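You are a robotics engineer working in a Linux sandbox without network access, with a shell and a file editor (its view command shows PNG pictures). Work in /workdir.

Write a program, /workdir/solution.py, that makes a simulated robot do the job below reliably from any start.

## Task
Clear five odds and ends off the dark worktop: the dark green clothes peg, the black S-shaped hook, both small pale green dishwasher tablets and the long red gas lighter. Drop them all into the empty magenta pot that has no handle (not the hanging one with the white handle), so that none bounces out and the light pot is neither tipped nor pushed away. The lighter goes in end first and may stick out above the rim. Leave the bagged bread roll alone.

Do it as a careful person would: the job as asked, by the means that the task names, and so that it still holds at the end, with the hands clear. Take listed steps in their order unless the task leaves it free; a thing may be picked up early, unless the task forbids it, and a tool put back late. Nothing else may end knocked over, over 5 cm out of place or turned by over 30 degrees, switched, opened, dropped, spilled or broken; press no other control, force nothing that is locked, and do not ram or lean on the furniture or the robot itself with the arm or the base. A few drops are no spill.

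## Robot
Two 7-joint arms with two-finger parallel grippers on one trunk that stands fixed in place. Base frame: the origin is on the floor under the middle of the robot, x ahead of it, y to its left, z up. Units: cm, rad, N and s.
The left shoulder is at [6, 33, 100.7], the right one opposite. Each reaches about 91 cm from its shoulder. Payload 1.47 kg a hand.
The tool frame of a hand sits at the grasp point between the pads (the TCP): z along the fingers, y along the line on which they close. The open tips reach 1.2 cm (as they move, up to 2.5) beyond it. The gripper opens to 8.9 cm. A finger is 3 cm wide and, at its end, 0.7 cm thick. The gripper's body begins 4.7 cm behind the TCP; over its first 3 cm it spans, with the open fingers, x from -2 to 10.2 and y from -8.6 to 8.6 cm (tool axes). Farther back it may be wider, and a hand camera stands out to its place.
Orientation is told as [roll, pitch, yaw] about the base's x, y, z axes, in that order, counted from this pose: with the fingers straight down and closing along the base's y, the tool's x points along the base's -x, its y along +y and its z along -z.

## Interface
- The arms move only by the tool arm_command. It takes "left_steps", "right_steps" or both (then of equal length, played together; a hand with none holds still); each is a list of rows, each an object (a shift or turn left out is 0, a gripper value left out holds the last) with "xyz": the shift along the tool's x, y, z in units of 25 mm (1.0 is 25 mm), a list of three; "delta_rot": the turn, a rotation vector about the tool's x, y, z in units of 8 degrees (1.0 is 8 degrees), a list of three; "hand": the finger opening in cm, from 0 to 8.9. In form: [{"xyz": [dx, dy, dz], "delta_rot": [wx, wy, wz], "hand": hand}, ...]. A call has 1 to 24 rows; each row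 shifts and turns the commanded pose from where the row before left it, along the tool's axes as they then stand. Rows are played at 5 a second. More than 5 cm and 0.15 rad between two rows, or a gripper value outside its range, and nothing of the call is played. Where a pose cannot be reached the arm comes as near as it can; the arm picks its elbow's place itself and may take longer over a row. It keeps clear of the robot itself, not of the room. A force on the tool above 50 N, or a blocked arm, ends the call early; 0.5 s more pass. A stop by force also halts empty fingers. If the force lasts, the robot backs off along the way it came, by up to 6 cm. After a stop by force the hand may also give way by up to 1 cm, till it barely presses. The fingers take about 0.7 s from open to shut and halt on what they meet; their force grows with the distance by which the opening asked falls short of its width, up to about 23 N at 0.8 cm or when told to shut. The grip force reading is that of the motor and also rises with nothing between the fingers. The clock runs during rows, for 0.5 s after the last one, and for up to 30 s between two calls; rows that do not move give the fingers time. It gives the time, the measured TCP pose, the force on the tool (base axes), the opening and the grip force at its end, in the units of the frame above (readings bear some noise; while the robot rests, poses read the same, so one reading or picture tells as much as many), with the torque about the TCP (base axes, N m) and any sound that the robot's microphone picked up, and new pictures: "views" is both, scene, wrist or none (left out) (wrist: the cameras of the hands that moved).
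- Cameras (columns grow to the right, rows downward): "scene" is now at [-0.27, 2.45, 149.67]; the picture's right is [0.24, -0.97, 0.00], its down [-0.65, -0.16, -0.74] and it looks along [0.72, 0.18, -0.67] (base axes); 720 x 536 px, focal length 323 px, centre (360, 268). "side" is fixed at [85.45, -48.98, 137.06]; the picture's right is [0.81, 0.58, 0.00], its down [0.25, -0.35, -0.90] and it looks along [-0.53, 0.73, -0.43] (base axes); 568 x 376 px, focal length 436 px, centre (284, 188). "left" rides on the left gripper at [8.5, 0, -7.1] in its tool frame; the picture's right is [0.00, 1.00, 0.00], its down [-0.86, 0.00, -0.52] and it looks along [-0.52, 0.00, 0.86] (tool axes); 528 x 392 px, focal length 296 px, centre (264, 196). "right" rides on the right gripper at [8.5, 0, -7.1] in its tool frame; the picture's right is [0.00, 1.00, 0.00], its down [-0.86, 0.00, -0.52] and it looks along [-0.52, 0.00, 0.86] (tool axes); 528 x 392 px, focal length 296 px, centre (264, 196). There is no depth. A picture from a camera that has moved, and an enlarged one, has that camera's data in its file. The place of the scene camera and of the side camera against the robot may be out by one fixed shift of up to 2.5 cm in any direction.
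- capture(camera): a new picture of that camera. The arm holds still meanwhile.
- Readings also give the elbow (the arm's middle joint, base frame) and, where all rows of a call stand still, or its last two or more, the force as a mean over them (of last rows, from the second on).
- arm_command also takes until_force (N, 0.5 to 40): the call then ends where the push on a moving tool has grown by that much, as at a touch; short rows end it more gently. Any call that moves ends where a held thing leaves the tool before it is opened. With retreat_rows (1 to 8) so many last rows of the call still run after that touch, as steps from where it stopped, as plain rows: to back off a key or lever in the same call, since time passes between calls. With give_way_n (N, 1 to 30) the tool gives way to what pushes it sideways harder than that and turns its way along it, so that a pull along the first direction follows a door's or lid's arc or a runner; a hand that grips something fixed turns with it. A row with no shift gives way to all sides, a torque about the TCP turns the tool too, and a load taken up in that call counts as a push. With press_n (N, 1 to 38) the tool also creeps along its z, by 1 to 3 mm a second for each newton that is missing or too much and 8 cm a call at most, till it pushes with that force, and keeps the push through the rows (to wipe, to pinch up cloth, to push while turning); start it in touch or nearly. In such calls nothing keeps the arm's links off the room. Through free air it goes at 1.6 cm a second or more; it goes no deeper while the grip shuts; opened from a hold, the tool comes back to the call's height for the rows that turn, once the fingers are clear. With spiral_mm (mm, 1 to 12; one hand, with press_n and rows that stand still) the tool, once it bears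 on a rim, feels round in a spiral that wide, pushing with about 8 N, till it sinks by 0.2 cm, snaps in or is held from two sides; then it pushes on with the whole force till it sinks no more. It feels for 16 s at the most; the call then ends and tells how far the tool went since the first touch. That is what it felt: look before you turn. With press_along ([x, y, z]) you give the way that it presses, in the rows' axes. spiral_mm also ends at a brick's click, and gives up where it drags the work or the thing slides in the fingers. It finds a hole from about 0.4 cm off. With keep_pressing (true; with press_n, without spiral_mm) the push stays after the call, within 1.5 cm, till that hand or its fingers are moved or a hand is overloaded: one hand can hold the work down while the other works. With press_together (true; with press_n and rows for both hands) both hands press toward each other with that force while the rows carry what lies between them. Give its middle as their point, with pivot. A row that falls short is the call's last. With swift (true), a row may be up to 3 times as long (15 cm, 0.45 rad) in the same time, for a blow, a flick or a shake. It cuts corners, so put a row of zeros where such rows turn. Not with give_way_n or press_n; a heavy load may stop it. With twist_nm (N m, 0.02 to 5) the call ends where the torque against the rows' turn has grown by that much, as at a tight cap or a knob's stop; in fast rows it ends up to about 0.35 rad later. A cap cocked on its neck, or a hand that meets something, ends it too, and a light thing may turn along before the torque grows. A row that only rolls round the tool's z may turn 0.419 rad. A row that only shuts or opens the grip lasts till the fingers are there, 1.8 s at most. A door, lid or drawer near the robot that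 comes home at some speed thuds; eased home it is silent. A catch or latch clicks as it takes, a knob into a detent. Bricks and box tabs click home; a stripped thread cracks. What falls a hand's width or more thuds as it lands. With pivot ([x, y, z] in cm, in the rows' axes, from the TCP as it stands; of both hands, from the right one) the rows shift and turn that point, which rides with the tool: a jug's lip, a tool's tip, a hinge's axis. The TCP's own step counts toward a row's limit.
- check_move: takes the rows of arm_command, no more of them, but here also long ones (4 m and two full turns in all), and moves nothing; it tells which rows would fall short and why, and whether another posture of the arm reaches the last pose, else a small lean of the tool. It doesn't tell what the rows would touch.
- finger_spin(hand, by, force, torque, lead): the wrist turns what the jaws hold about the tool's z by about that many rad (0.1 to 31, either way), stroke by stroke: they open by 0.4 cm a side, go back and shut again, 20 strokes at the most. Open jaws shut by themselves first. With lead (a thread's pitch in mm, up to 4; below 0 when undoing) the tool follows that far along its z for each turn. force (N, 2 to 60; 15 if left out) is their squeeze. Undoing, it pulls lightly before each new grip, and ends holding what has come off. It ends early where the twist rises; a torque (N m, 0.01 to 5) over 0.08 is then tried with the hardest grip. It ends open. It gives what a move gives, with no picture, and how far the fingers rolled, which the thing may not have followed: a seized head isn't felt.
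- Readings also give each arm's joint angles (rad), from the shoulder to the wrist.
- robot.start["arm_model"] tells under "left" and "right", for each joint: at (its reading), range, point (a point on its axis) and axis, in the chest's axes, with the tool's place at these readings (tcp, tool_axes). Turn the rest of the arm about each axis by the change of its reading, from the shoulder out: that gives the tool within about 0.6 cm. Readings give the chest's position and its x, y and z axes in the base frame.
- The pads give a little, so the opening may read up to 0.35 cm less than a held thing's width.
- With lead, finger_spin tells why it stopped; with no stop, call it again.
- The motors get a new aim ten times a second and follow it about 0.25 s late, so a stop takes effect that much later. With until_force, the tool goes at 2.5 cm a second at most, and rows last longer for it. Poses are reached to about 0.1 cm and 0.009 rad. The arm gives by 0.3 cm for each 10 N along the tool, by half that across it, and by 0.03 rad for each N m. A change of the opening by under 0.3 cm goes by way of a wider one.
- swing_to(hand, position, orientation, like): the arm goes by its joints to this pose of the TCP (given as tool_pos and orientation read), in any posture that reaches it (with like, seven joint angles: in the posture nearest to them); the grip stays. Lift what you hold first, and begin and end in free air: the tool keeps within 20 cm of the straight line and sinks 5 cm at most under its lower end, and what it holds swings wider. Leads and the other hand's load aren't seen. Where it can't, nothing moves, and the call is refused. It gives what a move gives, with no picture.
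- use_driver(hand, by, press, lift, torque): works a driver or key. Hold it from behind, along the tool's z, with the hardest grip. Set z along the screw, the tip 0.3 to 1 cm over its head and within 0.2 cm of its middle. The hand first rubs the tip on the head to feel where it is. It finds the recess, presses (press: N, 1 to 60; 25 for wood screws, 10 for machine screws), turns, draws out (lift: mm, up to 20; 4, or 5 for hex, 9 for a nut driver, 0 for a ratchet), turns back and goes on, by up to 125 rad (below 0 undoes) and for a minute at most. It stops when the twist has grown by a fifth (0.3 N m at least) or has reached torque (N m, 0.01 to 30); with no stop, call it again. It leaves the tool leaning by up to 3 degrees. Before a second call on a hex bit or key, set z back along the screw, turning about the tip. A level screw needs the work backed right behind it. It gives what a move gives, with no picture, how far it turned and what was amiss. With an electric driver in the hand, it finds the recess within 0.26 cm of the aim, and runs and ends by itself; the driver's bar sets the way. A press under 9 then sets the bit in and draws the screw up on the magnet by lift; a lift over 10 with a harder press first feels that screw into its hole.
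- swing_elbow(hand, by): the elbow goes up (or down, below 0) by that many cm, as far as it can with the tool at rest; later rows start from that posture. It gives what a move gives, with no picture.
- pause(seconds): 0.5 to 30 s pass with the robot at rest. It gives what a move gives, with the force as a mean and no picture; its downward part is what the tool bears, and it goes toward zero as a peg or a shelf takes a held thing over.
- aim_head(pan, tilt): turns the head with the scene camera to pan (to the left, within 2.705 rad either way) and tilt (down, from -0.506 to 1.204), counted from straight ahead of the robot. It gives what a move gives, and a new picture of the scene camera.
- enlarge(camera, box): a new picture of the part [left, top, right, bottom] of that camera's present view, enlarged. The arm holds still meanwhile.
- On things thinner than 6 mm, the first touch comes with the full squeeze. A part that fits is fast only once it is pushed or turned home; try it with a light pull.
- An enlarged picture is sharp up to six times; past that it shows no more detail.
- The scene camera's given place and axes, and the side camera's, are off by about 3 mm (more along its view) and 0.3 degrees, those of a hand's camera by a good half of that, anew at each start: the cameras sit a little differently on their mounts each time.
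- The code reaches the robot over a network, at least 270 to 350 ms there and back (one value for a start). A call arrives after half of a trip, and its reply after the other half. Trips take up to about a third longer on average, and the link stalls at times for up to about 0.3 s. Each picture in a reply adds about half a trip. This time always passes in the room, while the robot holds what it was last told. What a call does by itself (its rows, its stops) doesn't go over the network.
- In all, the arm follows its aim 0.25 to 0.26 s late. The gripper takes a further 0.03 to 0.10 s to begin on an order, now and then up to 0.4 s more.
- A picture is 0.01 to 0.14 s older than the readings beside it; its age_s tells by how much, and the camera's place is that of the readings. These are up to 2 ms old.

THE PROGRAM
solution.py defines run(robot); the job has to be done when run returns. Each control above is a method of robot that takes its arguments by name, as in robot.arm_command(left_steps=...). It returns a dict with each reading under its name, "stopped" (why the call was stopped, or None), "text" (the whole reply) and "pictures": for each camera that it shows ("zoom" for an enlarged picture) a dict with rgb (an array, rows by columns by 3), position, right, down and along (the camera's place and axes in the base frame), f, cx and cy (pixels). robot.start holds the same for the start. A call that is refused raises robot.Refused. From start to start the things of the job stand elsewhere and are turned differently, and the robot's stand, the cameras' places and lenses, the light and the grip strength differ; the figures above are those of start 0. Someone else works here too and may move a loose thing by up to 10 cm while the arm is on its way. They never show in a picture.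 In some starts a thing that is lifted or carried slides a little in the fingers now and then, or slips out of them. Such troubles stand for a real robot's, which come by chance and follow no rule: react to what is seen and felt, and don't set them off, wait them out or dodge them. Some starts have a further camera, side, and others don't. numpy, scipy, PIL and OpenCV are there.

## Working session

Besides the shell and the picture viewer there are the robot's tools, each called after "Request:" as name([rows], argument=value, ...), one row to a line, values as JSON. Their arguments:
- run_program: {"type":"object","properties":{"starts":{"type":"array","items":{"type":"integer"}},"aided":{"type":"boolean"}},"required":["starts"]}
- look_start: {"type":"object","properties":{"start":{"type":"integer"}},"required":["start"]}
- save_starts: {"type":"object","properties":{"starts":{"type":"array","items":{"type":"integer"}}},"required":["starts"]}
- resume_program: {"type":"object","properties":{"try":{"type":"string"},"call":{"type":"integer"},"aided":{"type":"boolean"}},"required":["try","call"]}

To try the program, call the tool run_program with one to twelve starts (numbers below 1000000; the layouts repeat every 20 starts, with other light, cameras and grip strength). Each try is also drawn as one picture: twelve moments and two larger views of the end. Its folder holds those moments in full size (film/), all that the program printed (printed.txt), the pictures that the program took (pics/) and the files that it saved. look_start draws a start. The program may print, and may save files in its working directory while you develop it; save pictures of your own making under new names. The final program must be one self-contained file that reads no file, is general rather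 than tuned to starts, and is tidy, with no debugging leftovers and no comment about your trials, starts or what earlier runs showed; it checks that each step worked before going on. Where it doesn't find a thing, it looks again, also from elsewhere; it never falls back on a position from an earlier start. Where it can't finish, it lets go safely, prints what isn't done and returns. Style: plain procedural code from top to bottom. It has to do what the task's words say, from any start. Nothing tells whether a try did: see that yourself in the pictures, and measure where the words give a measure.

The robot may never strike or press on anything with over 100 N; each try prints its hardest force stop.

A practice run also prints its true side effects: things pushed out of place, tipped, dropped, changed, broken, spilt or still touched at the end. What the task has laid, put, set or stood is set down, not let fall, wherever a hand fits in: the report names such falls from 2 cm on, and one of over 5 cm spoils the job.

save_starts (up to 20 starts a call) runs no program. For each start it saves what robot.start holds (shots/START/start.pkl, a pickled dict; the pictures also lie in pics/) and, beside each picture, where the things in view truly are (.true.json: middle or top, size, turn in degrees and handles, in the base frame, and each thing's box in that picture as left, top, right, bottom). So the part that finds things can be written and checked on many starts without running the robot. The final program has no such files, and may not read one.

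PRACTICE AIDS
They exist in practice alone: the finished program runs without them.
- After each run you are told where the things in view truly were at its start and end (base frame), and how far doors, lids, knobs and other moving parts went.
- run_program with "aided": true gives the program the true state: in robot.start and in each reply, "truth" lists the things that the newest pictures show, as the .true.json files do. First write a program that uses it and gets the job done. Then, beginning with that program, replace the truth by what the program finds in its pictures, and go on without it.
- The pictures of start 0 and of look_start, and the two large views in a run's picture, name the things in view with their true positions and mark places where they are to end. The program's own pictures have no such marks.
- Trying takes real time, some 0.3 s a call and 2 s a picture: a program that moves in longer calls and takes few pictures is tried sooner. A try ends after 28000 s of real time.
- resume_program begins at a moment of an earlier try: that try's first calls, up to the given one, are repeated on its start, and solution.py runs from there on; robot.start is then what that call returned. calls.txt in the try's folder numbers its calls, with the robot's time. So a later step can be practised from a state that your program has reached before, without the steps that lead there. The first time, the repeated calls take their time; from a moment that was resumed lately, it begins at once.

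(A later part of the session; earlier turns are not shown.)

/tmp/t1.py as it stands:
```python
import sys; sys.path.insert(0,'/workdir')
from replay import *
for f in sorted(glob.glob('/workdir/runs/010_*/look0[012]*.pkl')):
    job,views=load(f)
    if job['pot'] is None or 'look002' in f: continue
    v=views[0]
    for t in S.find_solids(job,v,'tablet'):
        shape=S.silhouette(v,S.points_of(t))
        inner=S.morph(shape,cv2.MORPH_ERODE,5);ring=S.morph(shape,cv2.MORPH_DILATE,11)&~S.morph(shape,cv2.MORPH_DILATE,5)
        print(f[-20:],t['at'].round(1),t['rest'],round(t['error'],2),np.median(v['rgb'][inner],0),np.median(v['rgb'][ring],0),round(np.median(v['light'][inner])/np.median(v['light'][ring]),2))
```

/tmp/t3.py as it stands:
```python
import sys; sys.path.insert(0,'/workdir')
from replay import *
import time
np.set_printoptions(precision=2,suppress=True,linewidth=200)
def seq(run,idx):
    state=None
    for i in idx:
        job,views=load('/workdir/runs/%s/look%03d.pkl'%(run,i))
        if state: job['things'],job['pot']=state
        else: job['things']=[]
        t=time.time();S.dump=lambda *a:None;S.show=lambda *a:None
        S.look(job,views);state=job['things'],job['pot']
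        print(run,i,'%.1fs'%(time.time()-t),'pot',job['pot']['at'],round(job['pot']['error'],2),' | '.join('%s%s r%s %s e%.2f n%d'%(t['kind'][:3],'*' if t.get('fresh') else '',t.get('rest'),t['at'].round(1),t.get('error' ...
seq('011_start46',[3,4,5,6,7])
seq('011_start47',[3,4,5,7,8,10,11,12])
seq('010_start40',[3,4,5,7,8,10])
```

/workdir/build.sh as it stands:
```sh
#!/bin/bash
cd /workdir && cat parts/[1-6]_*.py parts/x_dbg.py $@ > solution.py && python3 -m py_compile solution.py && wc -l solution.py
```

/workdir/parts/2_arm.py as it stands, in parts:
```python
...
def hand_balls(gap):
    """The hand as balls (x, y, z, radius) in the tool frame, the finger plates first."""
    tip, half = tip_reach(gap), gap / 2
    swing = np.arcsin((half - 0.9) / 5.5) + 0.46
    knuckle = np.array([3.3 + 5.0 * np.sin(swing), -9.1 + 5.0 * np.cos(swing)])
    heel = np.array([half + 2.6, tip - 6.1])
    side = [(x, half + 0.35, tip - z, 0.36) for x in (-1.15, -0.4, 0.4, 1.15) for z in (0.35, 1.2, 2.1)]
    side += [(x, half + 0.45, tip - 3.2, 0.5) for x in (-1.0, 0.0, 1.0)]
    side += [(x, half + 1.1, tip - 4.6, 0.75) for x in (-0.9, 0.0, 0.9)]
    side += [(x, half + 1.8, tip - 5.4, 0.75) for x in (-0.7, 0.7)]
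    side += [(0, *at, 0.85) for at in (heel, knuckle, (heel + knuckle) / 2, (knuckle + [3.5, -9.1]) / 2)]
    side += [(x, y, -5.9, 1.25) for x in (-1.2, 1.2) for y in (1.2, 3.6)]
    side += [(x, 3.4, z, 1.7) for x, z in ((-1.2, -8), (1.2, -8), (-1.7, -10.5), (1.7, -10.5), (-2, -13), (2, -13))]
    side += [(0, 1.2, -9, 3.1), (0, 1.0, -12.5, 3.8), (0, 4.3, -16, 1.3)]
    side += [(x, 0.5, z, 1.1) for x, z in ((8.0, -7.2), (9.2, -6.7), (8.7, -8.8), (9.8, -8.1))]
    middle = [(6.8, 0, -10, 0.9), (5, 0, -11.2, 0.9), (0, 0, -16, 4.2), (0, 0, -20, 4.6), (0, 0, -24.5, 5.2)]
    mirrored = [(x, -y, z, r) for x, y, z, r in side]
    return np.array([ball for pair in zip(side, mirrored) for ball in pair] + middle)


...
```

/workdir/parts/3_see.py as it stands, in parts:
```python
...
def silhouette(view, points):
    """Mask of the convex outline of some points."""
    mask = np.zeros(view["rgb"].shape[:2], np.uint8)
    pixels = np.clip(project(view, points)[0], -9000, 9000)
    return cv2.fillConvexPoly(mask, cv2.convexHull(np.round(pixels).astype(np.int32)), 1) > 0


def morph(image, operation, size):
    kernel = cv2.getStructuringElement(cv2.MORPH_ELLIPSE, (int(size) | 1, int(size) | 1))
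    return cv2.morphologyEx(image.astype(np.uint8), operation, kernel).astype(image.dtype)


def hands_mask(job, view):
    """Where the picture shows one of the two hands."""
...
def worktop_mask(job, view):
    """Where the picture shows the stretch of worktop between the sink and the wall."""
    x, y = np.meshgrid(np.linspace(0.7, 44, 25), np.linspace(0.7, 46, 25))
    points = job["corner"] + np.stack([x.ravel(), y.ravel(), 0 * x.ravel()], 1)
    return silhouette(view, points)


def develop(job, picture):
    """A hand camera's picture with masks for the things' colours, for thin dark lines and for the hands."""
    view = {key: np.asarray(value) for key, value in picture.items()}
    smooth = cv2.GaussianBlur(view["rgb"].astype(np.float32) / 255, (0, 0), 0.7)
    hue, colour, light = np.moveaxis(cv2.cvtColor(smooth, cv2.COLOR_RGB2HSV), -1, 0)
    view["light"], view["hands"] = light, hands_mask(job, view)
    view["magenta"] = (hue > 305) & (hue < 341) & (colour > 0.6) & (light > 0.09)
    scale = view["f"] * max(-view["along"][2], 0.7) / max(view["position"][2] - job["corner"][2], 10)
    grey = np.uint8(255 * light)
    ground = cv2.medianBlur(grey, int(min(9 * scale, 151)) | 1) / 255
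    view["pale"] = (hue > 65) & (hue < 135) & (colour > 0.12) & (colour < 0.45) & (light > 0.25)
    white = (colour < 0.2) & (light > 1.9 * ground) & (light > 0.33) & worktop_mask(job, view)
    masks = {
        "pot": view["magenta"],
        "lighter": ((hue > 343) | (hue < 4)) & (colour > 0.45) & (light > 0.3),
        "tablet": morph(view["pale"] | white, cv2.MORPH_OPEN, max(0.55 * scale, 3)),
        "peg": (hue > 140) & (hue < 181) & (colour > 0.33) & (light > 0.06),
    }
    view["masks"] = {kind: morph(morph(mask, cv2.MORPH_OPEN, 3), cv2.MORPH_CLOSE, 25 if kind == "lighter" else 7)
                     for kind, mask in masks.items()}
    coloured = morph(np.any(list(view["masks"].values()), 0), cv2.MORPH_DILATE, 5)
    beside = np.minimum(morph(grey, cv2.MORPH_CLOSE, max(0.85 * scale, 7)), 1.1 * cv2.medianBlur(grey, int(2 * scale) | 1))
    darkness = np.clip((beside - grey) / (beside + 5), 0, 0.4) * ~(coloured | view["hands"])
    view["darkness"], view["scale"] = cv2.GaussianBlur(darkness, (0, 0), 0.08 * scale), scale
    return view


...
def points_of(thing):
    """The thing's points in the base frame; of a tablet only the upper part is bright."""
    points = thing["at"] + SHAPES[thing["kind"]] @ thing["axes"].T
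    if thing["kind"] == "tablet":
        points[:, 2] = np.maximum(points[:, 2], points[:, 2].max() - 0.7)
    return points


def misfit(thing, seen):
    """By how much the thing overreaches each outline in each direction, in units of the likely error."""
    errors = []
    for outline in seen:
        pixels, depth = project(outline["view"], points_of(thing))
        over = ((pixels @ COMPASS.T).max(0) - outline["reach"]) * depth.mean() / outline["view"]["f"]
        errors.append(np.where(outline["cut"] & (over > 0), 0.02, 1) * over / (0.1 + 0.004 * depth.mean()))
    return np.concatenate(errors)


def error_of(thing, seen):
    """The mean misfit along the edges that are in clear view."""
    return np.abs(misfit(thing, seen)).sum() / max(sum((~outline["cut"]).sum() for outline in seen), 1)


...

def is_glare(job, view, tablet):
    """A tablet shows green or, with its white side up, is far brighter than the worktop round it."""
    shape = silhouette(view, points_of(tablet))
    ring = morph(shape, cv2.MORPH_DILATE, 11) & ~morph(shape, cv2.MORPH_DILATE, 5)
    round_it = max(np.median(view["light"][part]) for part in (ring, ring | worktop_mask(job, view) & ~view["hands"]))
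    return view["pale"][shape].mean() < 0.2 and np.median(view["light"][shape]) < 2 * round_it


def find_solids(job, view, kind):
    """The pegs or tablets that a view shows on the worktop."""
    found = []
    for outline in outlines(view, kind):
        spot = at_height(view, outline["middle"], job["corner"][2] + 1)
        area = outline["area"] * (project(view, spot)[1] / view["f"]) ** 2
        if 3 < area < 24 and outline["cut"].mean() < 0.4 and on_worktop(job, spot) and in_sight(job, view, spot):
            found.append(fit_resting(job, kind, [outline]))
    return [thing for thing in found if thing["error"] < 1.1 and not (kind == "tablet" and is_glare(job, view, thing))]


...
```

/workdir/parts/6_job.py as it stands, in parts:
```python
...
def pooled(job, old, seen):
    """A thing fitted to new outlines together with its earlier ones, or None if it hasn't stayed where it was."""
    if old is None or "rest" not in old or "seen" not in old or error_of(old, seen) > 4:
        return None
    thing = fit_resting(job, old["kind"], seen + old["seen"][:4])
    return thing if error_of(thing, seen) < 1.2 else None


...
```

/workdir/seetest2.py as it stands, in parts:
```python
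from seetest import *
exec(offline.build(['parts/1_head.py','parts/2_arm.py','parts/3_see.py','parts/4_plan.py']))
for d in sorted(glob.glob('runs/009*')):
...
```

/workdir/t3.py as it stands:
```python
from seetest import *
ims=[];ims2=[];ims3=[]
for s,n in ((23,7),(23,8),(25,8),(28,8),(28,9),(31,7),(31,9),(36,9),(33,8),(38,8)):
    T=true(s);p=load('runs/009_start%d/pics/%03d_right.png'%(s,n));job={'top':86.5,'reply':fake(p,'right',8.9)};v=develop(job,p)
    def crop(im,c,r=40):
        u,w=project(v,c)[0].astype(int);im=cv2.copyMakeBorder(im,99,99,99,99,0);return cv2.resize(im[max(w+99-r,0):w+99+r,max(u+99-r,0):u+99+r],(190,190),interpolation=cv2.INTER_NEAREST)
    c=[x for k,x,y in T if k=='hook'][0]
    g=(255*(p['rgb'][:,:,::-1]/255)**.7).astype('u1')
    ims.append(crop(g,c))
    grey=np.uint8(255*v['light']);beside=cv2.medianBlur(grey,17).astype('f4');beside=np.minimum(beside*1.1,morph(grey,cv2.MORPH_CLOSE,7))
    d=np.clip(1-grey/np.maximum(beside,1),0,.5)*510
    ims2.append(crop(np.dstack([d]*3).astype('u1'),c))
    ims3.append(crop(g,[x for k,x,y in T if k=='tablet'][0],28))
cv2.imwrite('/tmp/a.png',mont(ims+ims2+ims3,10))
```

View /tmp/m.jpg

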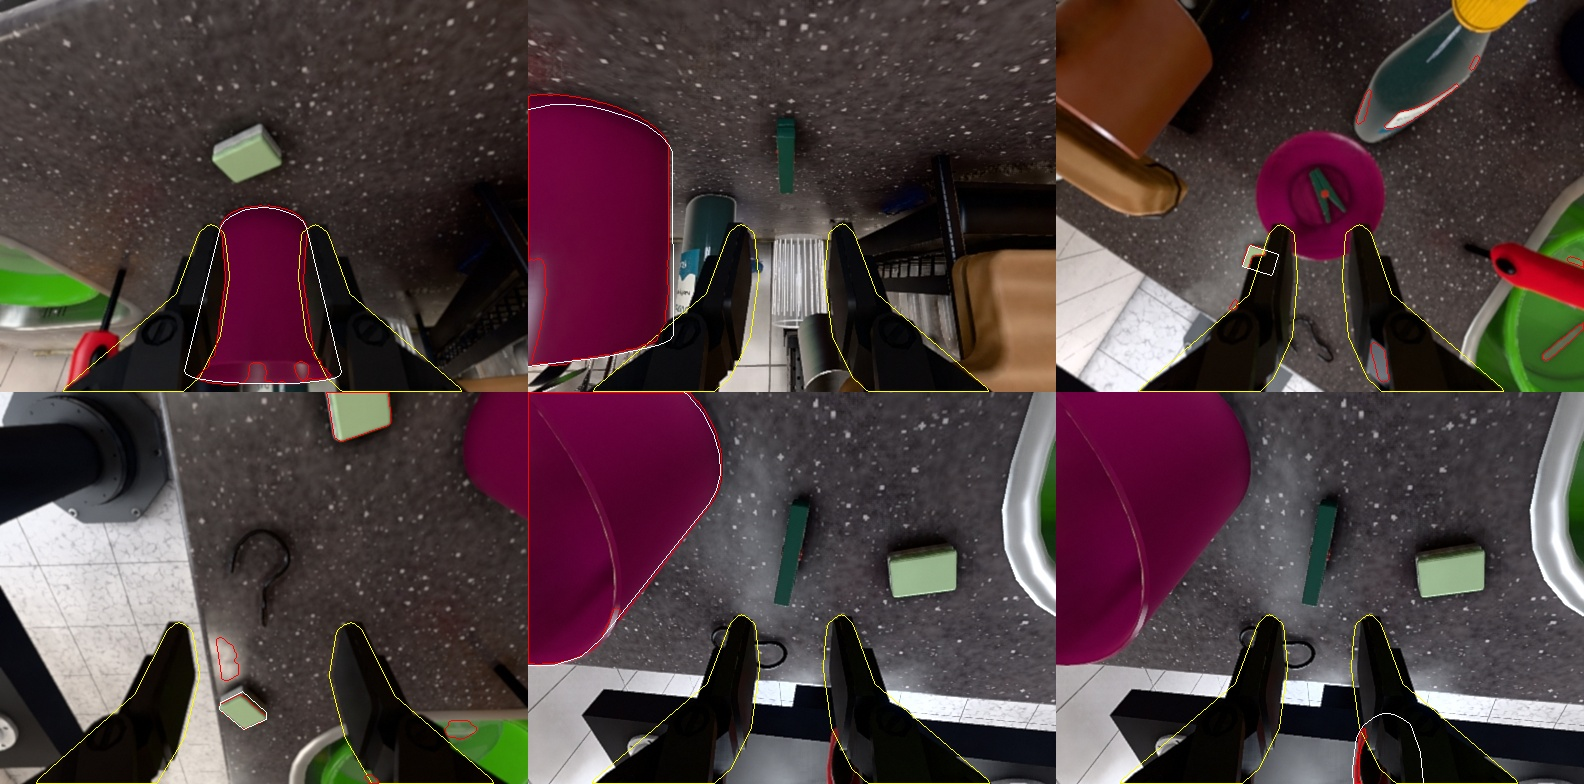

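```bash
cd /workdir && python3 - <<'EOF'
p='parts/2_arm.py';s=open(p).read()
s=s.replace('''    side += [(x, half + 0.45, tip - 3.2, 0.5) for x in (-1.0, 0.0, 1.0)]
''','''    side += [(x, half + 0.7, tip - z, 0.62) for x in (-0.9, 0.0, 0.9) for z in (2.35, 3.4)]
''')
open(p,'w').write(s)
p='parts/3_see.py';s=open(p).read()
s=s.replace('''    view["light"], view["hands"] = light, hands_mask(job, view)
''','''    view["light"], view["colour"], view["hands"] = light, colour, hands_mask(job, view)
''')
s=s.replace("(0.1 + 0.004 * depth.mean())","(0.17 + 0.002 * depth.mean())")
s=s.replace('''    return np.abs(misfit(thing, seen)).sum() / max(sum((~outline["cut"]).sum() for outline in seen), 1)
''','''    errors = misfit(thing, seen)
    telling = (errors < 0) | ~np.concatenate([outline["cut"] for outline in seen])
    return np.abs(errors).sum() / max(telling.sum(), 6)
''')
a=s.index('def is_glare');b=s.index('def find_solids')
s=s[:a]+'''def is_glare(job, view, tablet):
    """A true tablet lies on grey ground; it shows green or, white side up, is far brighter than that ground."""
    shape = silhouette(view, points_of(tablet))
    ring = morph(shape, cv2.MORPH_DILATE, 11) & ~morph(shape, cv2.MORPH_DILATE, 5)
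    ground = max(np.median(view["light"][part]) for part in (ring, ring | worktop_mask(job, view) & ~view["hands"]))
    stands_out = view["pale"][shape].mean() > 0.2 or np.median(view["light"][shape]) > 2 * ground
    return not stands_out or ((view["colour"] > 0.45) & (view["light"] > 0.25))[ring].mean() > 0.45


'''+s[b:]
open(p,'w').write(s)
p='parts/6_job.py';s=open(p).read()
s=s.replace('''"seen" not in old or error_of(old, seen) > 4:''','''"seen" not in old or error_of(old, seen) > 6:''')
s=s.replace('''    return thing if error_of(thing, seen) < 1.2 else None
''','''    return thing if max(thing["error"], error_of(thing, seen)) < 1.4 else None
''')
open(p,'w').write(s)
EOF
./build.sh; python3 /tmp/t3.py; python3 /tmp/t4.py >/dev/null
```

```text
1264 solution.py
011_start46 3 1.1s pot [70.61  3.76 86.72] 0.62 lig* r0 [78.3 -6.6 86.2] e0.54 n2 | hoo* r0 [59.1  0.8 86.8] e0.00 n0 | tab* r0 [58.   7.7 86.8] e0.22 n1 | tab* r0 [ 66.3 -11.2  86.8] e0.23 n1
011_start46 4 2.3s pot [70.61  3.7  86.76] 0.57 tab r0 [ 66.3 -11.2  86.8] e0.23 n1 | lig* r0 [78.3 -6.7 86.2] e0.78 n4 | peg* r0 [71.1 15.1 86.8] e0.20 n1 | hoo* r0 [59.1  0.8 86.8] e0.00 n0 | tab* r0 [58.   7.6 86.9] e0.26 n2
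011_start46 5 3.1s pot [70.61  3.67 86.73] 0.57 lig* r0 [78.3 -6.7 86.2] e0.60 n6 | peg* r0 [71.1 15.1 86.7] e0.28 n2 | hoo* r0 [59.1  0.8 86.8] e0.00 n0 | tab* r0 [58.   7.6 86.9] e0.28 n3 | tab* r0 [ 66.3 -11.3  86.9] e0.26 n2
011_start46 6 2.0s pot [70.63  3.65 86.66] 0.6 lig r0 [78.3 -6.7 86.2] e0.60 n6 | hoo r0 [59.1  0.8 86.8] e0.00 n0 | tab r0 [58.   7.6 86.9] e0.28 n3 | tab r0 [ 66.3 -11.3  86.9] e0.26 n2 | peg* r0 [71.2 15.1 86.1] e0.78 n3
011_start46 7 2.6s pot [70.63  3.63 86.61] 0.68 lig r0 [78.3 -6.7 86.2] e0.60 n6 | hoo r0 [59.1  0.8 86.8] e0.00 n0 | tab r0 [58.   7.6 86.9] e0.28 n3 | tab r0 [ 66.3 -11.3  86.9] e0.26 n2 | peg* r0 [71.1 15.  86. ] e0.86 n4
011_start47 3 2.2s pot [69.06  8.51 86.75] 0.62 lig* r0 [73.8 -9.6 86.6] e0.68 n2 | peg* r0 [64.8 -6.7 86.8] e0.22 n1 | hoo* r0 [54.1  0.4 86.8] e0.00 n0 | tab* r0 [59.1 10.3 86.8] e0.24 n1 | tab* r0 [ 52.  -13.   86.8] e0.24 n1
011_start47 4 2.5s pot [69.14  8.59 86.68] 0.69 tab r0 [ 52.  -13.   86.8] e0.24 n1 | lig* r0 [73.8 -9.7 86.5] e0.75 n4 | peg* r0 [64.8 -6.7 86.7] e0.36 n2 | hoo* r0 [54.2  0.6 86.8] e0.00 n0 | tab* r0 [59.1 10.3 86.8] e0.28 n2
011_start47 5 2.3s pot [69.1   8.55 86.65] 0.89 tab r0 [ 52.  -13.   86.8] e0.24 n1 | lig r0 [73.8 -9.7 86.5] e0.75 n4 | hoo r0 [54.2  0.6 86.8] e0.00 n0 | tab r0 [59.1 10.3 86.8] e0.28 n2 | peg* r0 [64.7 -6.7 86.3] e0.40 n3
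011_start47 7 1.1s pot [69.13  8.58 86.63] 0.94 tab r0 [ 52.  -13.   86.8] e0.24 n1 | hoo r0 [54.2  0.6 86.8] e0.00 n0 | tab r0 [59.1 10.3 86.8] e0.28 n2 | peg r0 [64.7 -6.7 86.3] e0.40 n3 | lig* r0 [73.8 -9.7 86.5] e0.77 n6
011_start47 8 3.5s pot [69.02  8.49 86.65] 0.97 tab r0 [59.1 10.3 86.8] e0.28 n2 | peg r0 [64.7 -6.7 86.3] e0.40 n3 | lig* r0 [73.7 -9.8 86.4] e0.85 n5 | hoo* r0 [54.   0.8 86.8] e0.00 n0 | tab* r0 [ 52.  -13.   86.7] e0.30 n2 | tab* r2 [ 70.3 -13.2  88.5] e0.71 n1
011_start47 10 1.1s pot [69.12  8.58 86.61] 0.94 tab r0 [59.1 10.3 86.8] e0.28 n2 | peg r0 [64.7 -6.7 86.3] e0.40 n3 | tab r0 [ 52.  -13.   86.7] e0.30 n2 | lig* r0 [73.7 -9.7 86.4] e0.79 n6
011_start47 11 1.7s pot [69.13  8.62 86.57] 0.81 peg r0 [64.7 -6.7 86.3] e0.40 n3 | tab r0 [ 52.  -13.   86.7] e0.30 n2 | lig* r0 [73.7 -9.6 86.5] e0.84 n5 | tab* r0 [59.  10.4 86.4] e0.42 n3
011_start47 12 2.2s pot [69.04  8.57 86.53] 0.93 peg r0 [64.7 -6.7 86.3] e0.40 n3 | tab r0 [ 52.  -13.   86.7] e0.30 n2 | lig* r0 [73.7 -9.7 86.5] e1.03 n5 | tab* r0 [59.  10.4 86.4] e0.45 n4
010_start40 3 2.6s pot [63.14  9.12 86.36] 0.59 lig* r0 [49.1 -3.  86.4] e0.40 n2 | peg* r0 [57.5  1.2 86.4] e0.25 n1 | hoo* r0 [49.1  5.4 86.4] e0.00 n0 | tab* r0 [54.8 14.7 86.3] e0.27 n1 | tab* r0 [56.3 -6.7 86.4] e0.27 n1
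010_start40 4 2.6s pot [63.12  9.06 86.38] 0.64 lig* r0 [49.2 -3.1 86.4] e0.54 n4 | peg* r0 [57.5  1.1 86.4] e0.27 n2 | hoo* r0 [49.1  5.4 86.4] e0.00 n0 | tab* r0 [56.3 -6.8 86.4] e0.32 n2 | tab* r0 [54.8 14.7 86.4] e0.30 n2
010_start40 5 3.1s pot [63.1   9.06 86.37] 0.78 hoo r0 [49.1  5.4 86.4] e0.00 n0 | tab r0 [54.8 14.7 86.4] e0.30 n2 | lig* r0 [49.2 -3.1 86.3] e0.70 n6 | peg* r0 [57.5  1.1 86.4] e0.35 n3 | tab* r0 [56.3 -6.7 86.6] e0.38 n3
010_start40 7 2.5s pot [63.1   9.04 86.36] 0.75 hoo r0 [49.1  5.4 86.4] e0.00 n0 | peg r0 [57.5  1.1 86.4] e0.35 n3 | tab r0 [56.3 -6.7 86.6] e0.38 n3 | lig* r0 [49.4 -3.3 86.3] e0.68 n6 | tab* r0 [54.8 14.7 86.4] e0.29 n3
010_start40 8 2.5s pot [63.06  9.08 86.34] 0.94 peg r0 [57.5  1.1 86.4] e0.35 n3 | tab r0 [56.3 -6.7 86.6] e0.38 n3 | lig r0 [49.4 -3.3 86.3] e0.68 n6 | tab r0 [54.8 14.7 86.4] e0.29 n3 | hoo* r0 [49.   5.5 86.4] e0.00 n0
010_start40 10 1.8s pot [63.1   9.07 86.34] 0.74 tab r0 [56.3 -6.7 86.6] e0.38 n3 | tab r0 [54.8 14.7 86.4] e0.29 n3 | hoo r0 [49.   5.5 86.4] e0.00 n0 | lig* r0 [49.3 -3.2 86.3] e0.77 n6
```

View /tmp/m.jpg

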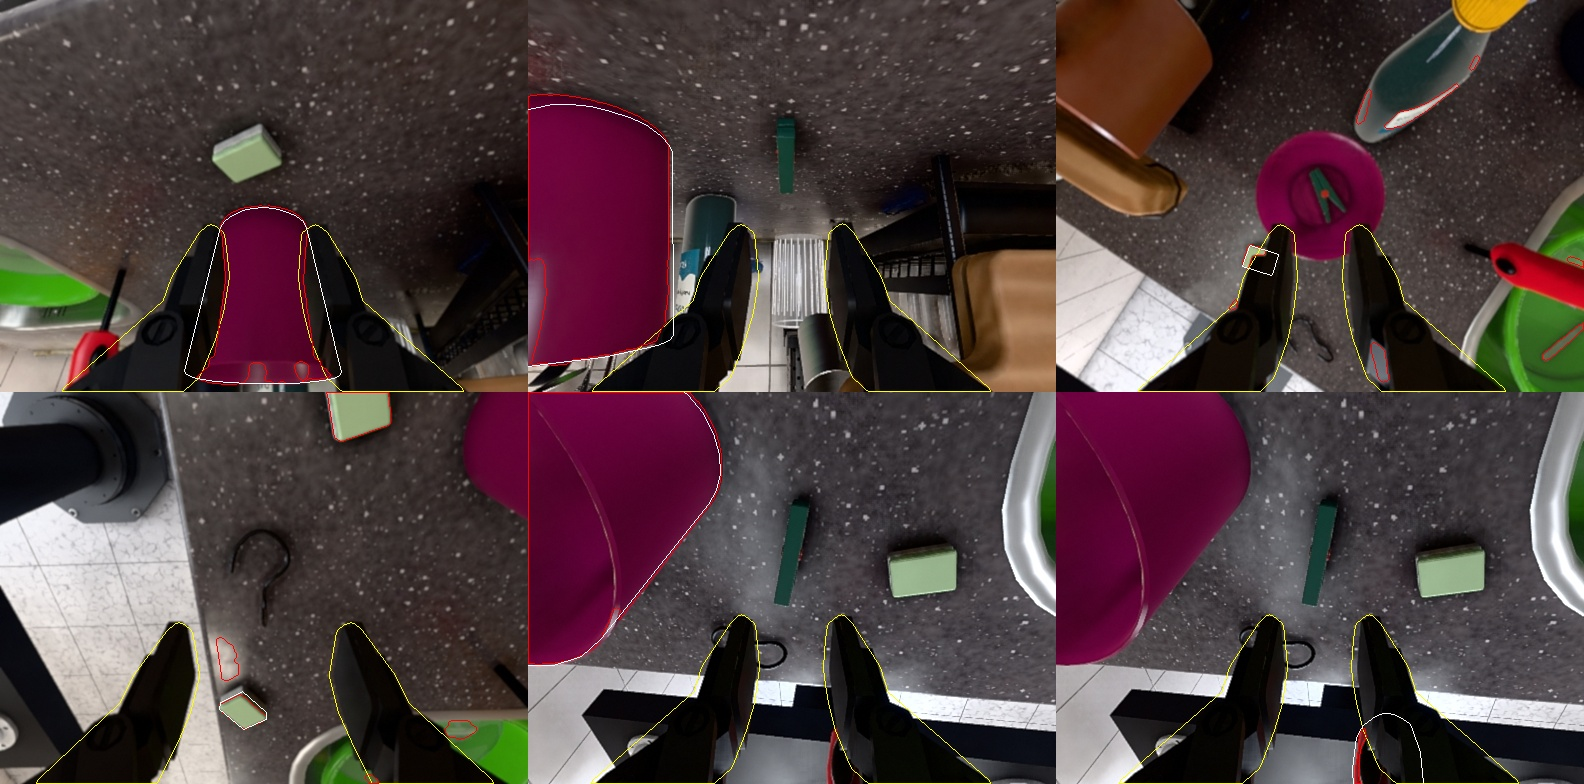

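```bash
cd /workdir && python3 - <<'EOF'
p='parts/3_see.py';s=open(p).read()
s=s.replace('''    view["light"], view["colour"], view["hands"] = light, colour, hands_mask(job, view)
''','''    view["light"], view["hands"] = light, hands_mask(job, view)
''')
s=s.replace('''view["pale"] = (hue > 65) & (hue < 135) & (colour > 0.12) & (colour < 0.45) & (light > 0.25)''','''view["green"] = (hue > 65) & (hue < 135) & (colour > 0.12) & (light > 0.25)''')
s=s.replace('''morph(view["pale"] | white,''','''morph(view["green"] & (colour < 0.45) | white,''')
s=s.replace('''view["pale"][shape]''','''view["green"][shape]''')
s=s.replace('''((view["colour"] > 0.45) & (view["light"] > 0.25))[ring].mean() > 0.45''','''view["green"][ring].mean() > 0.45''')
open(p,'w').write(s)
EOF
./build.sh; python3 /tmp/t3.py | grep -c r2;  python3 /tmp/t1.py | wc -l
```

```text
1264 solution.py
1
36
```

Request:
run_program(starts=[48,49,50,51,52,53])

```text
start 48: the program ran to its end; ended at 288 s after 151 calls; force stops 0; side effects: none; picture: runs/012_start48/film.png
truly, at the start (base frame, cm): green peg middle [60.5, 9.7, 87.2], turned 48.0 degrees; magenta pot middle [74.0, 1.6, 92.3], turned 171.0 degrees; dishwasher tablet middle [68.4, 13.6, 87.2], turned -121.0 degrees; black S-hook middle [58.9, 0.2, 87.4], turned 1.0 degrees; dishwasher tablet middle [62.2, -8.8, 87.2], turned -51.0 degrees; red gas lighter middle [69.8, -10.9, 96.5], turned -78.0 degrees; peg's jaw middle [60.6, 9.8, 88.0], turned to -0.0 degrees (shut 0.0, open 30.0); terracotta mug middle [74.7, 21.0, 108.5], turned -2.0 degrees; wooden paddle board middle [68.2, 32.5, 103.2], turned -90.0 degrees; lighter's button middle [68.5, -10.8, 95.8], slid to -0.0 (shut 0.0, open 0.3); thin wooden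 board middle [70.4, 37.3, 101.8], turned -90.0 degrees
truly, at the end (base frame, cm): green peg middle [73.6, 1.3, 87.6], turned 7.0 degrees; magenta pot middle [74.1, 1.8, 92.3], turned 172.0 degrees; dishwasher tablet middle [75.2, 3.4, 88.6], turned -125.0 degrees; black S-hook middle [75.2, 1.0, 87.8], turned -25.0 degrees; dishwasher tablet middle [72.8, 3.3, 89.6], turned -50.0 degrees; red gas lighter middle [73.5, -1.3, 97.3], turned -130.0 degrees; lighter's button middle [73.0, 0.0, 96.7], slid to -0.0 (shut 0.0, open 0.3); peg's jaw middle [73.8, 1.3, 88.4], turned to -0.0 degrees (shut 0.0, open 30.0); bread roll in a bag middle [60.7, 38.2, 88.8]; wooden paddle board middle [68.3, 32.5, 103.2], turned -90.0 degrees; dishwasher start button middle [53.5, -5.8, 73.0], slid to -0.0 (shut 0.0, open 0.3); terracotta mug middle [74.7, 21.0, 108.5], turned -2.0 degrees; washing-up liquid middle [86.6, 7.4, 98.8], turned -24.0 degrees; thin wooden board middle [70.4, 37.3, 101.8], turned -90.0 degrees; dishwasher program dial middle [52.9, 34.0, 73.5], turned to 0.0 degrees (shut 0.0, open 180.0); tap spout middle [95.3, -24.2, 96.2], turned to 0.0 degrees (shut 0.0, open 22.0)
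truly, parts that move: peg's jaw turns from 0 (shut) to 30 (open) degrees: -0 at the start, -0 to -0 on the way, -0 at the end; lighter's button slides from 0 (shut) to 3 (open) mm: -0 at the start, -0 to -0 on the way, -0 at the end; dishwasher program dial turns from 0 (shut) to 180 (open) degrees: 0 at the start, 0 to 0 on the way, 0 at the end; dishwasher start button slides from 0 (shut) to 3 (open) mm: -0 at the start, -0 to -0 on the way, -0 at the end; tap spout turns from 0 (shut) to 22 (open) degrees: 0 at the start, 0 to 0 on the way, 0 at the end; tap knob turns from 0 (shut) to 85 (open) degrees: 0 at the start, 0 to 0 on the way, 0 at the end; water stop cock turns from 0 (shut) to 90 (open) degrees: 90 at the start, 90 to 90 on the way, 90 at the end
Done: all five things are in the pot.

start 49: the program ran to its end; ended at 237 s after 129 calls; force stops 0; side effects: none; picture: runs/012_start49/film.png
truly, at the start (base frame, cm): green peg middle [59.6, 15.6, 87.2], turned 16.0 degrees; magenta pot middle [64.3, 5.4, 92.3], turned 14.0 degrees; dishwasher tablet middle [52.6, 19.6, 87.2], turned -91.0 degrees; black S-hook middle [53.9, 5.2, 87.4], turned 1.0 degrees; dishwasher tablet middle [61.3, -7.2, 87.2], turned 117.0 degrees; red gas lighter middle [73.6, -1.4, 96.5], turned -109.0 degrees; terracotta mug middle [69.7, 26.0, 108.5], turned -2.0 degrees; wooden paddle board middle [63.2, 37.5, 103.2], turned -90.0 degrees; peg's jaw middle [59.8, 15.6, 88.0], turned to -0.0 degrees (shut 0.0, open 30.0); thin wooden board middle [65.4, 42.3, 101.8], turned -90.0 degrees
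truly, at the end (base frame, cm): green peg middle [65.1, 4.9, 87.5], turned 41.0 degrees; magenta pot middle [64.3, 5.4, 92.3], turned 14.0 degrees; dishwasher tablet middle [64.2, 3.6, 89.5], turned 178.0 degrees; black S-hook middle [62.8, 5.2, 88.4], turned -139.0 degrees; dishwasher tablet middle [64.7, 7.1, 88.4], turned 174.0 degrees; red gas lighter middle [64.2, 3.5, 95.8], turned 138.0 degrees; lighter's button middle [65.2, 4.3, 95.3], slid to -0.0 (shut 0.0, open 0.3); peg's jaw middle [64.8, 5.6, 87.5], turned to -0.0 degrees (shut 0.0, open 30.0); wooden paddle board middle [63.2, 37.5, 103.2], turned -90.0 degrees; bread roll in a bag middle [55.8, 43.2, 88.8]; thin wooden board middle [65.4, 42.3, 101.8], turned -90.0 degrees; dishwasher start button middle [48.5, -0.8, 73.0], slid to -0.0 (shut 0.0, open 0.3); terracotta mug middle [69.7, 26.0, 108.5], turned -2.0 degrees; dishwasher program dial middle [47.9, 39.0, 73.5], turned to 0.0 degrees (shut 0.0, open 180.0); washing-up liquid middle [81.6, 12.4, 98.8], turned -24.0 degrees; tap spout middle [90.3, -19.3, 96.2], turned to 0.0 degrees (shut 0.0, open 22.0)
truly, parts that move: peg's jaw turns from 0 (shut) to 30 (open) degrees: -0 at the start, -0 to -0 on the way, -0 at the end; dishwasher program dial turns from 0 (shut) to 180 (open) degrees: 0 at the start, 0 to 0 on the way, 0 at the end; lighter's button slides from 0 (shut) to 3 (open) mm: -0 at the start, -0 to -0 on the way, -0 at the end; dishwasher start button slides from 0 (shut) to 3 (open) mm: -0 at the start, -0 to -0 on the way, -0 at the end; tap spout turns from 0 (shut) to 22 (open) degrees: 0 at the start, 0 to 0 on the way, 0 at the end; tap knob turns from 0 (shut) to 85 (open) degrees: 0 at the start, 0 to 0 on the way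, 0 at the end
Done: all five things are in the pot.

start 50: the program ran to its end; ended at 234 s after 128 calls; force stops 0; side effects: none; picture: runs/012_start50/film.png
truly, at the start (base frame, cm): green peg middle [54.4, 10.9, 87.2], turned 67.0 degrees; magenta pot middle [68.0, 8.1, 92.3], turned -115.0 degrees; dishwasher tablet middle [55.0, 17.0, 87.2], turned -90.0 degrees; black S-hook middle [53.9, 0.2, 87.4], turned 1.0 degrees; dishwasher tablet middle [63.1, -7.7, 87.2], turned -37.0 degrees; red gas lighter middle [75.7, -7.3, 96.5], turned -177.0 degrees; terracotta mug middle [69.7, 21.0, 108.5], turned -2.0 degrees; wooden paddle board middle [63.2, 32.5, 103.2], turned -90.0 degrees; peg's jaw middle [54.5, 11.1, 88.0], turned to -0.0 degrees (shut 0.0, open 30.0); thin wooden board middle [65.4, 37.3, 101.8], turned -90.0 degrees
truly, at the end (base frame, cm): green peg middle [67.1, 9.0, 87.6], turned 36.0 degrees; magenta pot middle [68.0, 8.0, 92.3], turned -115.0 degrees; dishwasher tablet middle [67.4, 6.5, 89.1], turned 137.0 degrees; black S-hook middle [68.8, 8.0, 88.2], turned -10.0 degrees; dishwasher tablet middle [69.8, 8.2, 88.5], turned -83.0 degrees; red gas lighter middle [65.4, 9.1, 96.3], turned -140.0 degrees; wooden paddle board middle [63.2, 32.5, 103.2], turned -90.0 degrees; bread roll in a bag middle [55.8, 38.2, 88.8]; thin wooden board middle [65.4, 37.3, 101.8], turned -90.0 degrees; peg's jaw middle [67.3, 9.1, 88.4], turned to -0.0 degrees (shut 0.0, open 30.0); dishwasher start button middle [48.5, -5.8, 73.0], slid to -0.0 (shut 0.0, open 0.3); terracotta mug middle [69.7, 21.0, 108.5], turned -2.0 degrees; dishwasher program dial middle [47.9, 34.0, 73.5], turned to 0.0 degrees (shut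 0.0, open 180.0); washing-up liquid middle [81.6, 7.4, 98.8], turned -24.0 degrees; tap spout middle [90.3, -24.3, 96.2], turned to 0.0 degrees (shut 0.0, open 22.0); black and white mug middle [72.0, 32.2, 98.1], turned -102.0 degrees
truly, parts that move: peg's jaw turns from 0 (shut) to 30 (open) degrees: -0 at the start, -0 to -0 on the way, -0 at the end; dishwasher program dial turns from 0 (shut) to 180 (open) degrees: 0 at the start, 0 to 0 on the way, 0 at the end; dishwasher power button slides from 0 (shut) to 3 (open) mm: -0 at the start, -0 to -0 on the way, -0 at the end; lighter's button slides from 0 (shut) to 3 (open) mm: -0 at the start, -0 to -0 on the way, -0 at the end; dishwasher start button slides from 0 (shut) to 3 (open) mm: -0 at the start, -0 to -0 on the way, -0 at the end; tap spout turns from 0 (shut) to 22 (open) degrees: 0 at the start, 0 to 0 on the way, 0 at the end
Done: all five things are in the pot.

start 51: the program ran to its end; ended at 240 s after 128 calls; force stops 0; side effects: none; picture: runs/012_start51/film.png
truly, at the start (base frame, cm): green peg middle [69.7, 13.5, 87.2], turned -13.0 degrees; magenta pot middle [73.1, 0.6, 92.3], turned 40.0 degrees; dishwasher tablet middle [60.0, 17.0, 87.2], turned -90.0 degrees; black S-hook middle [58.9, 0.2, 87.4], turned 1.0 degrees; dishwasher tablet middle [59.1, 10.1, 87.2], turned -95.0 degrees; red gas lighter middle [61.1, -12.2, 96.5], turned 75.0 degrees; lighter's button middle [62.2, -12.9, 95.8], slid to -0.0 (shut 0.0, open 0.3); terracotta mug middle [74.7, 21.0, 108.5], turned -2.0 degrees; wooden paddle board middle [68.2, 32.5, 103.2], turned -90.0 degrees
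truly, at the end (base frame, cm): green peg middle [73.3, -0.3, 87.5], turned -5.0 degrees; magenta pot middle [73.1, 0.6, 92.3], turned 40.0 degrees; dishwasher tablet middle [73.2, 2.4, 88.3], turned -105.0 degrees; black S-hook middle [74.6, 1.3, 88.8], turned 11.0 degrees; dishwasher tablet middle [72.1, -1.1, 89.2], turned 73.0 degrees; red gas lighter middle [70.8, -1.0, 96.8], turned 25.0 degrees; lighter's button middle [71.0, -2.2, 96.0], slid to -0.0 (shut 0.0, open 0.3); peg's jaw middle [73.6, 0.5, 87.5], turned to -0.0 degrees (shut 0.0, open 30.0); bread roll in a bag middle [60.8, 38.2, 88.8]; wooden paddle board middle [68.2, 32.5, 103.2], turned -90.0 degrees; dishwasher start button middle [53.5, -5.8, 73.0], slid to -0.0 (shut 0.0, open 0.3); thin wooden board middle [70.4, 37.3, 101.8], turned -90.0 degrees; terracotta mug middle [74.7, 21.0, 108.5], turned -2.0 degrees; washing-up liquid middle [86.6, 7.4, 98.8], turned -24.0 degrees; tap spout middle [95.3, -24.3, 96.2], turned to 0.0 degrees (shut 0.0, open 22.0); dishwasher program dial middle [52.9, 34.0, 73.5], turned to 0.0 degrees (shut 0.0, open 180.0)
truly, parts that move: lighter's button slides from 0 (shut) to 3 (open) mm: -0 at the start, -0 to -0 on the way, -0 at the end; peg's jaw turns from 0 (shut) to 30 (open) degrees: -0 at the start, -0 to -0 on the way, -0 at the end; dishwasher program dial turns from 0 (shut) to 180 (open) degrees: 0 at the start, 0 to 0 on the way, 0 at the end; dishwasher start button slides from 0 (shut) to 3 (open) mm: -0 at the start, -0 to -0 on the way, -0 at the end; tap spout turns from 0 (shut) to 22 (open) degrees: 0 at the start, 0 to 0 on the way, 0 at the end; water stop cock turns from 0 (shut) to 90 (open) degrees: 90 at the start, 90 to 90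 on the way, 90 at the end
Done: all five things are in the pot.

start 52: the program ran to its end; ended at 269 s after 131 calls; force stops 0; side effects: none; picture: runs/012_start52/film.png
truly, at the start (base frame, cm): green peg middle [47.2, 11.3, 87.2], turned -52.0 degrees; magenta pot middle [63.8, 8.6, 92.3], turned -13.0 degrees; dishwasher tablet middle [54.8, 3.9, 87.2], turned -2.0 degrees; black S-hook middle [48.9, 0.2, 87.4], turned 1.0 degrees; dishwasher tablet middle [52.9, -8.7, 87.2], turned -53.0 degrees; red gas lighter middle [76.0, -9.6, 96.5], turned 62.0 degrees; terracotta mug middle [64.7, 21.0, 108.5], turned -2.0 degrees; wooden paddle board middle [58.2, 32.5, 103.2], turned -90.0 degrees; peg's jaw middle [47.3, 11.2, 88.0], turned to -0.0 degrees (shut 0.0, open 30.0); thin wooden board middle [60.4, 37.3, 101.8], turned -90.0 degrees; small steel bowl middle [72.5, 31.3, 114.7], turned -90.0 degrees; steel plate middle [67.9, 41.8, 117.9], turned -128.0 degrees; black and white mug middle [67.0, 32.2, 98.1], turned -102.0 degrees
truly, at the end (base frame, cm): green peg middle [62.5, 9.6, 87.6], turned -127.0 degrees; magenta pot middle [63.8, 8.6, 92.3], turned -13.0 degrees; dishwasher tablet middle [64.2, 7.6, 88.4], turned 49.0 degrees; black S-hook middle [65.2, 8.1, 88.3], turned -5.0 degrees; dishwasher tablet middle [61.7, 9.2, 89.4], turned -14.0 degrees; red gas lighter middle [63.8, 6.3, 95.7], turned 0.0 degrees; wooden paddle board middle [58.2, 32.5, 103.2], turned -90.0 degrees; bread roll in a bag middle [50.7, 38.2, 88.8]; lighter's button middle [63.7, 5.5, 94.5], slid to -0.0 (shut 0.0, open 0.3); thin wooden board middle [60.4, 37.3, 101.8], turned -90.0 degrees; terracotta mug middle [64.7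, 21.0, 108.5], turned -2.0 degrees; peg's jaw middle [62.4, 9.5, 88.4], turned to -0.0 degrees (shut 0.0, open 30.0); dishwasher program dial middle [42.9, 34.0, 73.5], turned to 0.0 degrees (shut 0.0, open 180.0); black and white mug middle [67.0, 32.2, 98.1], turned -102.0 degrees; dishwasher start button middle [43.5, -5.8, 73.0], slid to -0.0 (shut 0.0, open 0.3); steel plate middle [67.9, 41.8, 117.9], turned -128.0 degrees
truly, parts that move: peg's jaw turns from 0 (shut) to 30 (open) degrees: -0 at the start, -0 to -0 on the way, -0 at the end; dishwasher program dial turns from 0 (shut) to 180 (open) degrees: 0 at the start, 0 to 0 on the way, 0 at the end; dishwasher power button slides from 0 (shut) to 3 (open) mm: -0 at the start, -0 to -0 on the way, -0 at the end; lighter's button slides from 0 (shut) to 3 (open) mm: -0 at the start, -0 to -0 on the way, -0 at the end; dishwasher start button slides from 0 (shut) to 3 (open) mm: -0 at the start, -0 to -0 on the way, -0 at the end; tap spout turns from 0 (shut) to 22 (open) degrees: 0 at the start, 0 to 0 on the way, 0 at the end; tap knob turns from 0 (shut) to 85 (open) degrees: 0 at the start, 0 to 0 on the way, 0 at the end
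Done: all five things are in the pot.

start 53: the program ran to its end; ended at 248 s after 125 calls; force stops 0; side effects: none; picture: runs/012_start53/film.png
truly, at the start (base frame, cm): green peg middle [62.4, -11.4, 87.2], turned 144.0 degrees; magenta pot middle [64.4, -2.2, 92.3], turned -92.0 degrees; dishwasher tablet middle [58.3, 7.5, 87.2], turned -53.0 degrees; black S-hook middle [53.9, 0.2, 87.4], turned 1.0 degrees; dishwasher tablet middle [55.2, -13.0, 87.2], turned 14.0 degrees; red gas lighter middle [74.0, -9.1, 96.5], turned -112.0 degrees; terracotta mug middle [69.7, 21.0, 108.5], turned -2.0 degrees
truly, at the end (base frame, cm): green peg middle [65.8, -2.5, 87.6], turned 76.0 degrees; magenta pot middle [64.2, -2.1, 92.3], turned -93.0 degrees; dishwasher tablet middle [64.5, -2.3, 90.2], turned -116.0 degrees; black S-hook middle [57.9, -3.4, 87.5], turned 18.0 degrees; dishwasher tablet middle [63.9, -1.3, 88.2], turned 3.0 degrees; red gas lighter middle [61.6, -0.8, 96.8], turned -97.0 degrees; lighter's button middle [60.5, -0.3, 96.0], slid to -0.0 (shut 0.0, open 0.3); peg's jaw middle [65.9, -2.3, 88.4], turned to -0.0 degrees (shut 0.0, open 30.0); wooden paddle board middle [63.2, 32.5, 103.2], turned -90.0 degrees; bread roll in a bag middle [55.8, 38.2, 88.8]; thin wooden board middle [65.4, 37.3, 101.8], turned -90.0 degrees; dishwasher start button middle [48.5, -5.8, 73.0], slid to -0.0 (shut 0.0, open 0.3); terracotta mug middle [69.7, 21.0, 108.5], turned -2.0 degrees; dishwasher program dial middle [47.9, 34.0, 73.5], turned to 0.0 degrees (shut 0.0, open 180.0); washing-up liquid middle [81.6, 7.4, 98.8], turned -24.0 degrees; tap spout middle [90.3, -24.3, 96.2], turned to 0.0 degrees (shut 0.0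, open 22.0)
truly, parts that move: dishwasher program dial turns from 0 (shut) to 180 (open) degrees: 0 at the start, 0 to 0 on the way, 0 at the end; dishwasher power button slides from 0 (shut) to 3 (open) mm: -0 at the start, -0 to -0 on the way, -0 at the end; peg's jaw turns from 0 (shut) to 30 (open) degrees: -0 at the start, -0 to -0 on the way, -0 at the end; lighter's button slides from 0 (shut) to 3 (open) mm: -0 at the start, -0 to -0 on the way, -0 at the end; dishwasher start button slides from 0 (shut) to 3 (open) mm: -0 at the start, -0 to -0 on the way, -0 at the end; tap spout turns from 0 (shut) to 22 (open) degrees: 0 at the start, 0 to 0 on the way, 0 at the end; tap knob turns from 0 (shut) to 85 (open) degrees: 0 at the start, 0 to 0 on the way, 0 at the end
Not done: still on the worktop: ['hook'] not found: []
```

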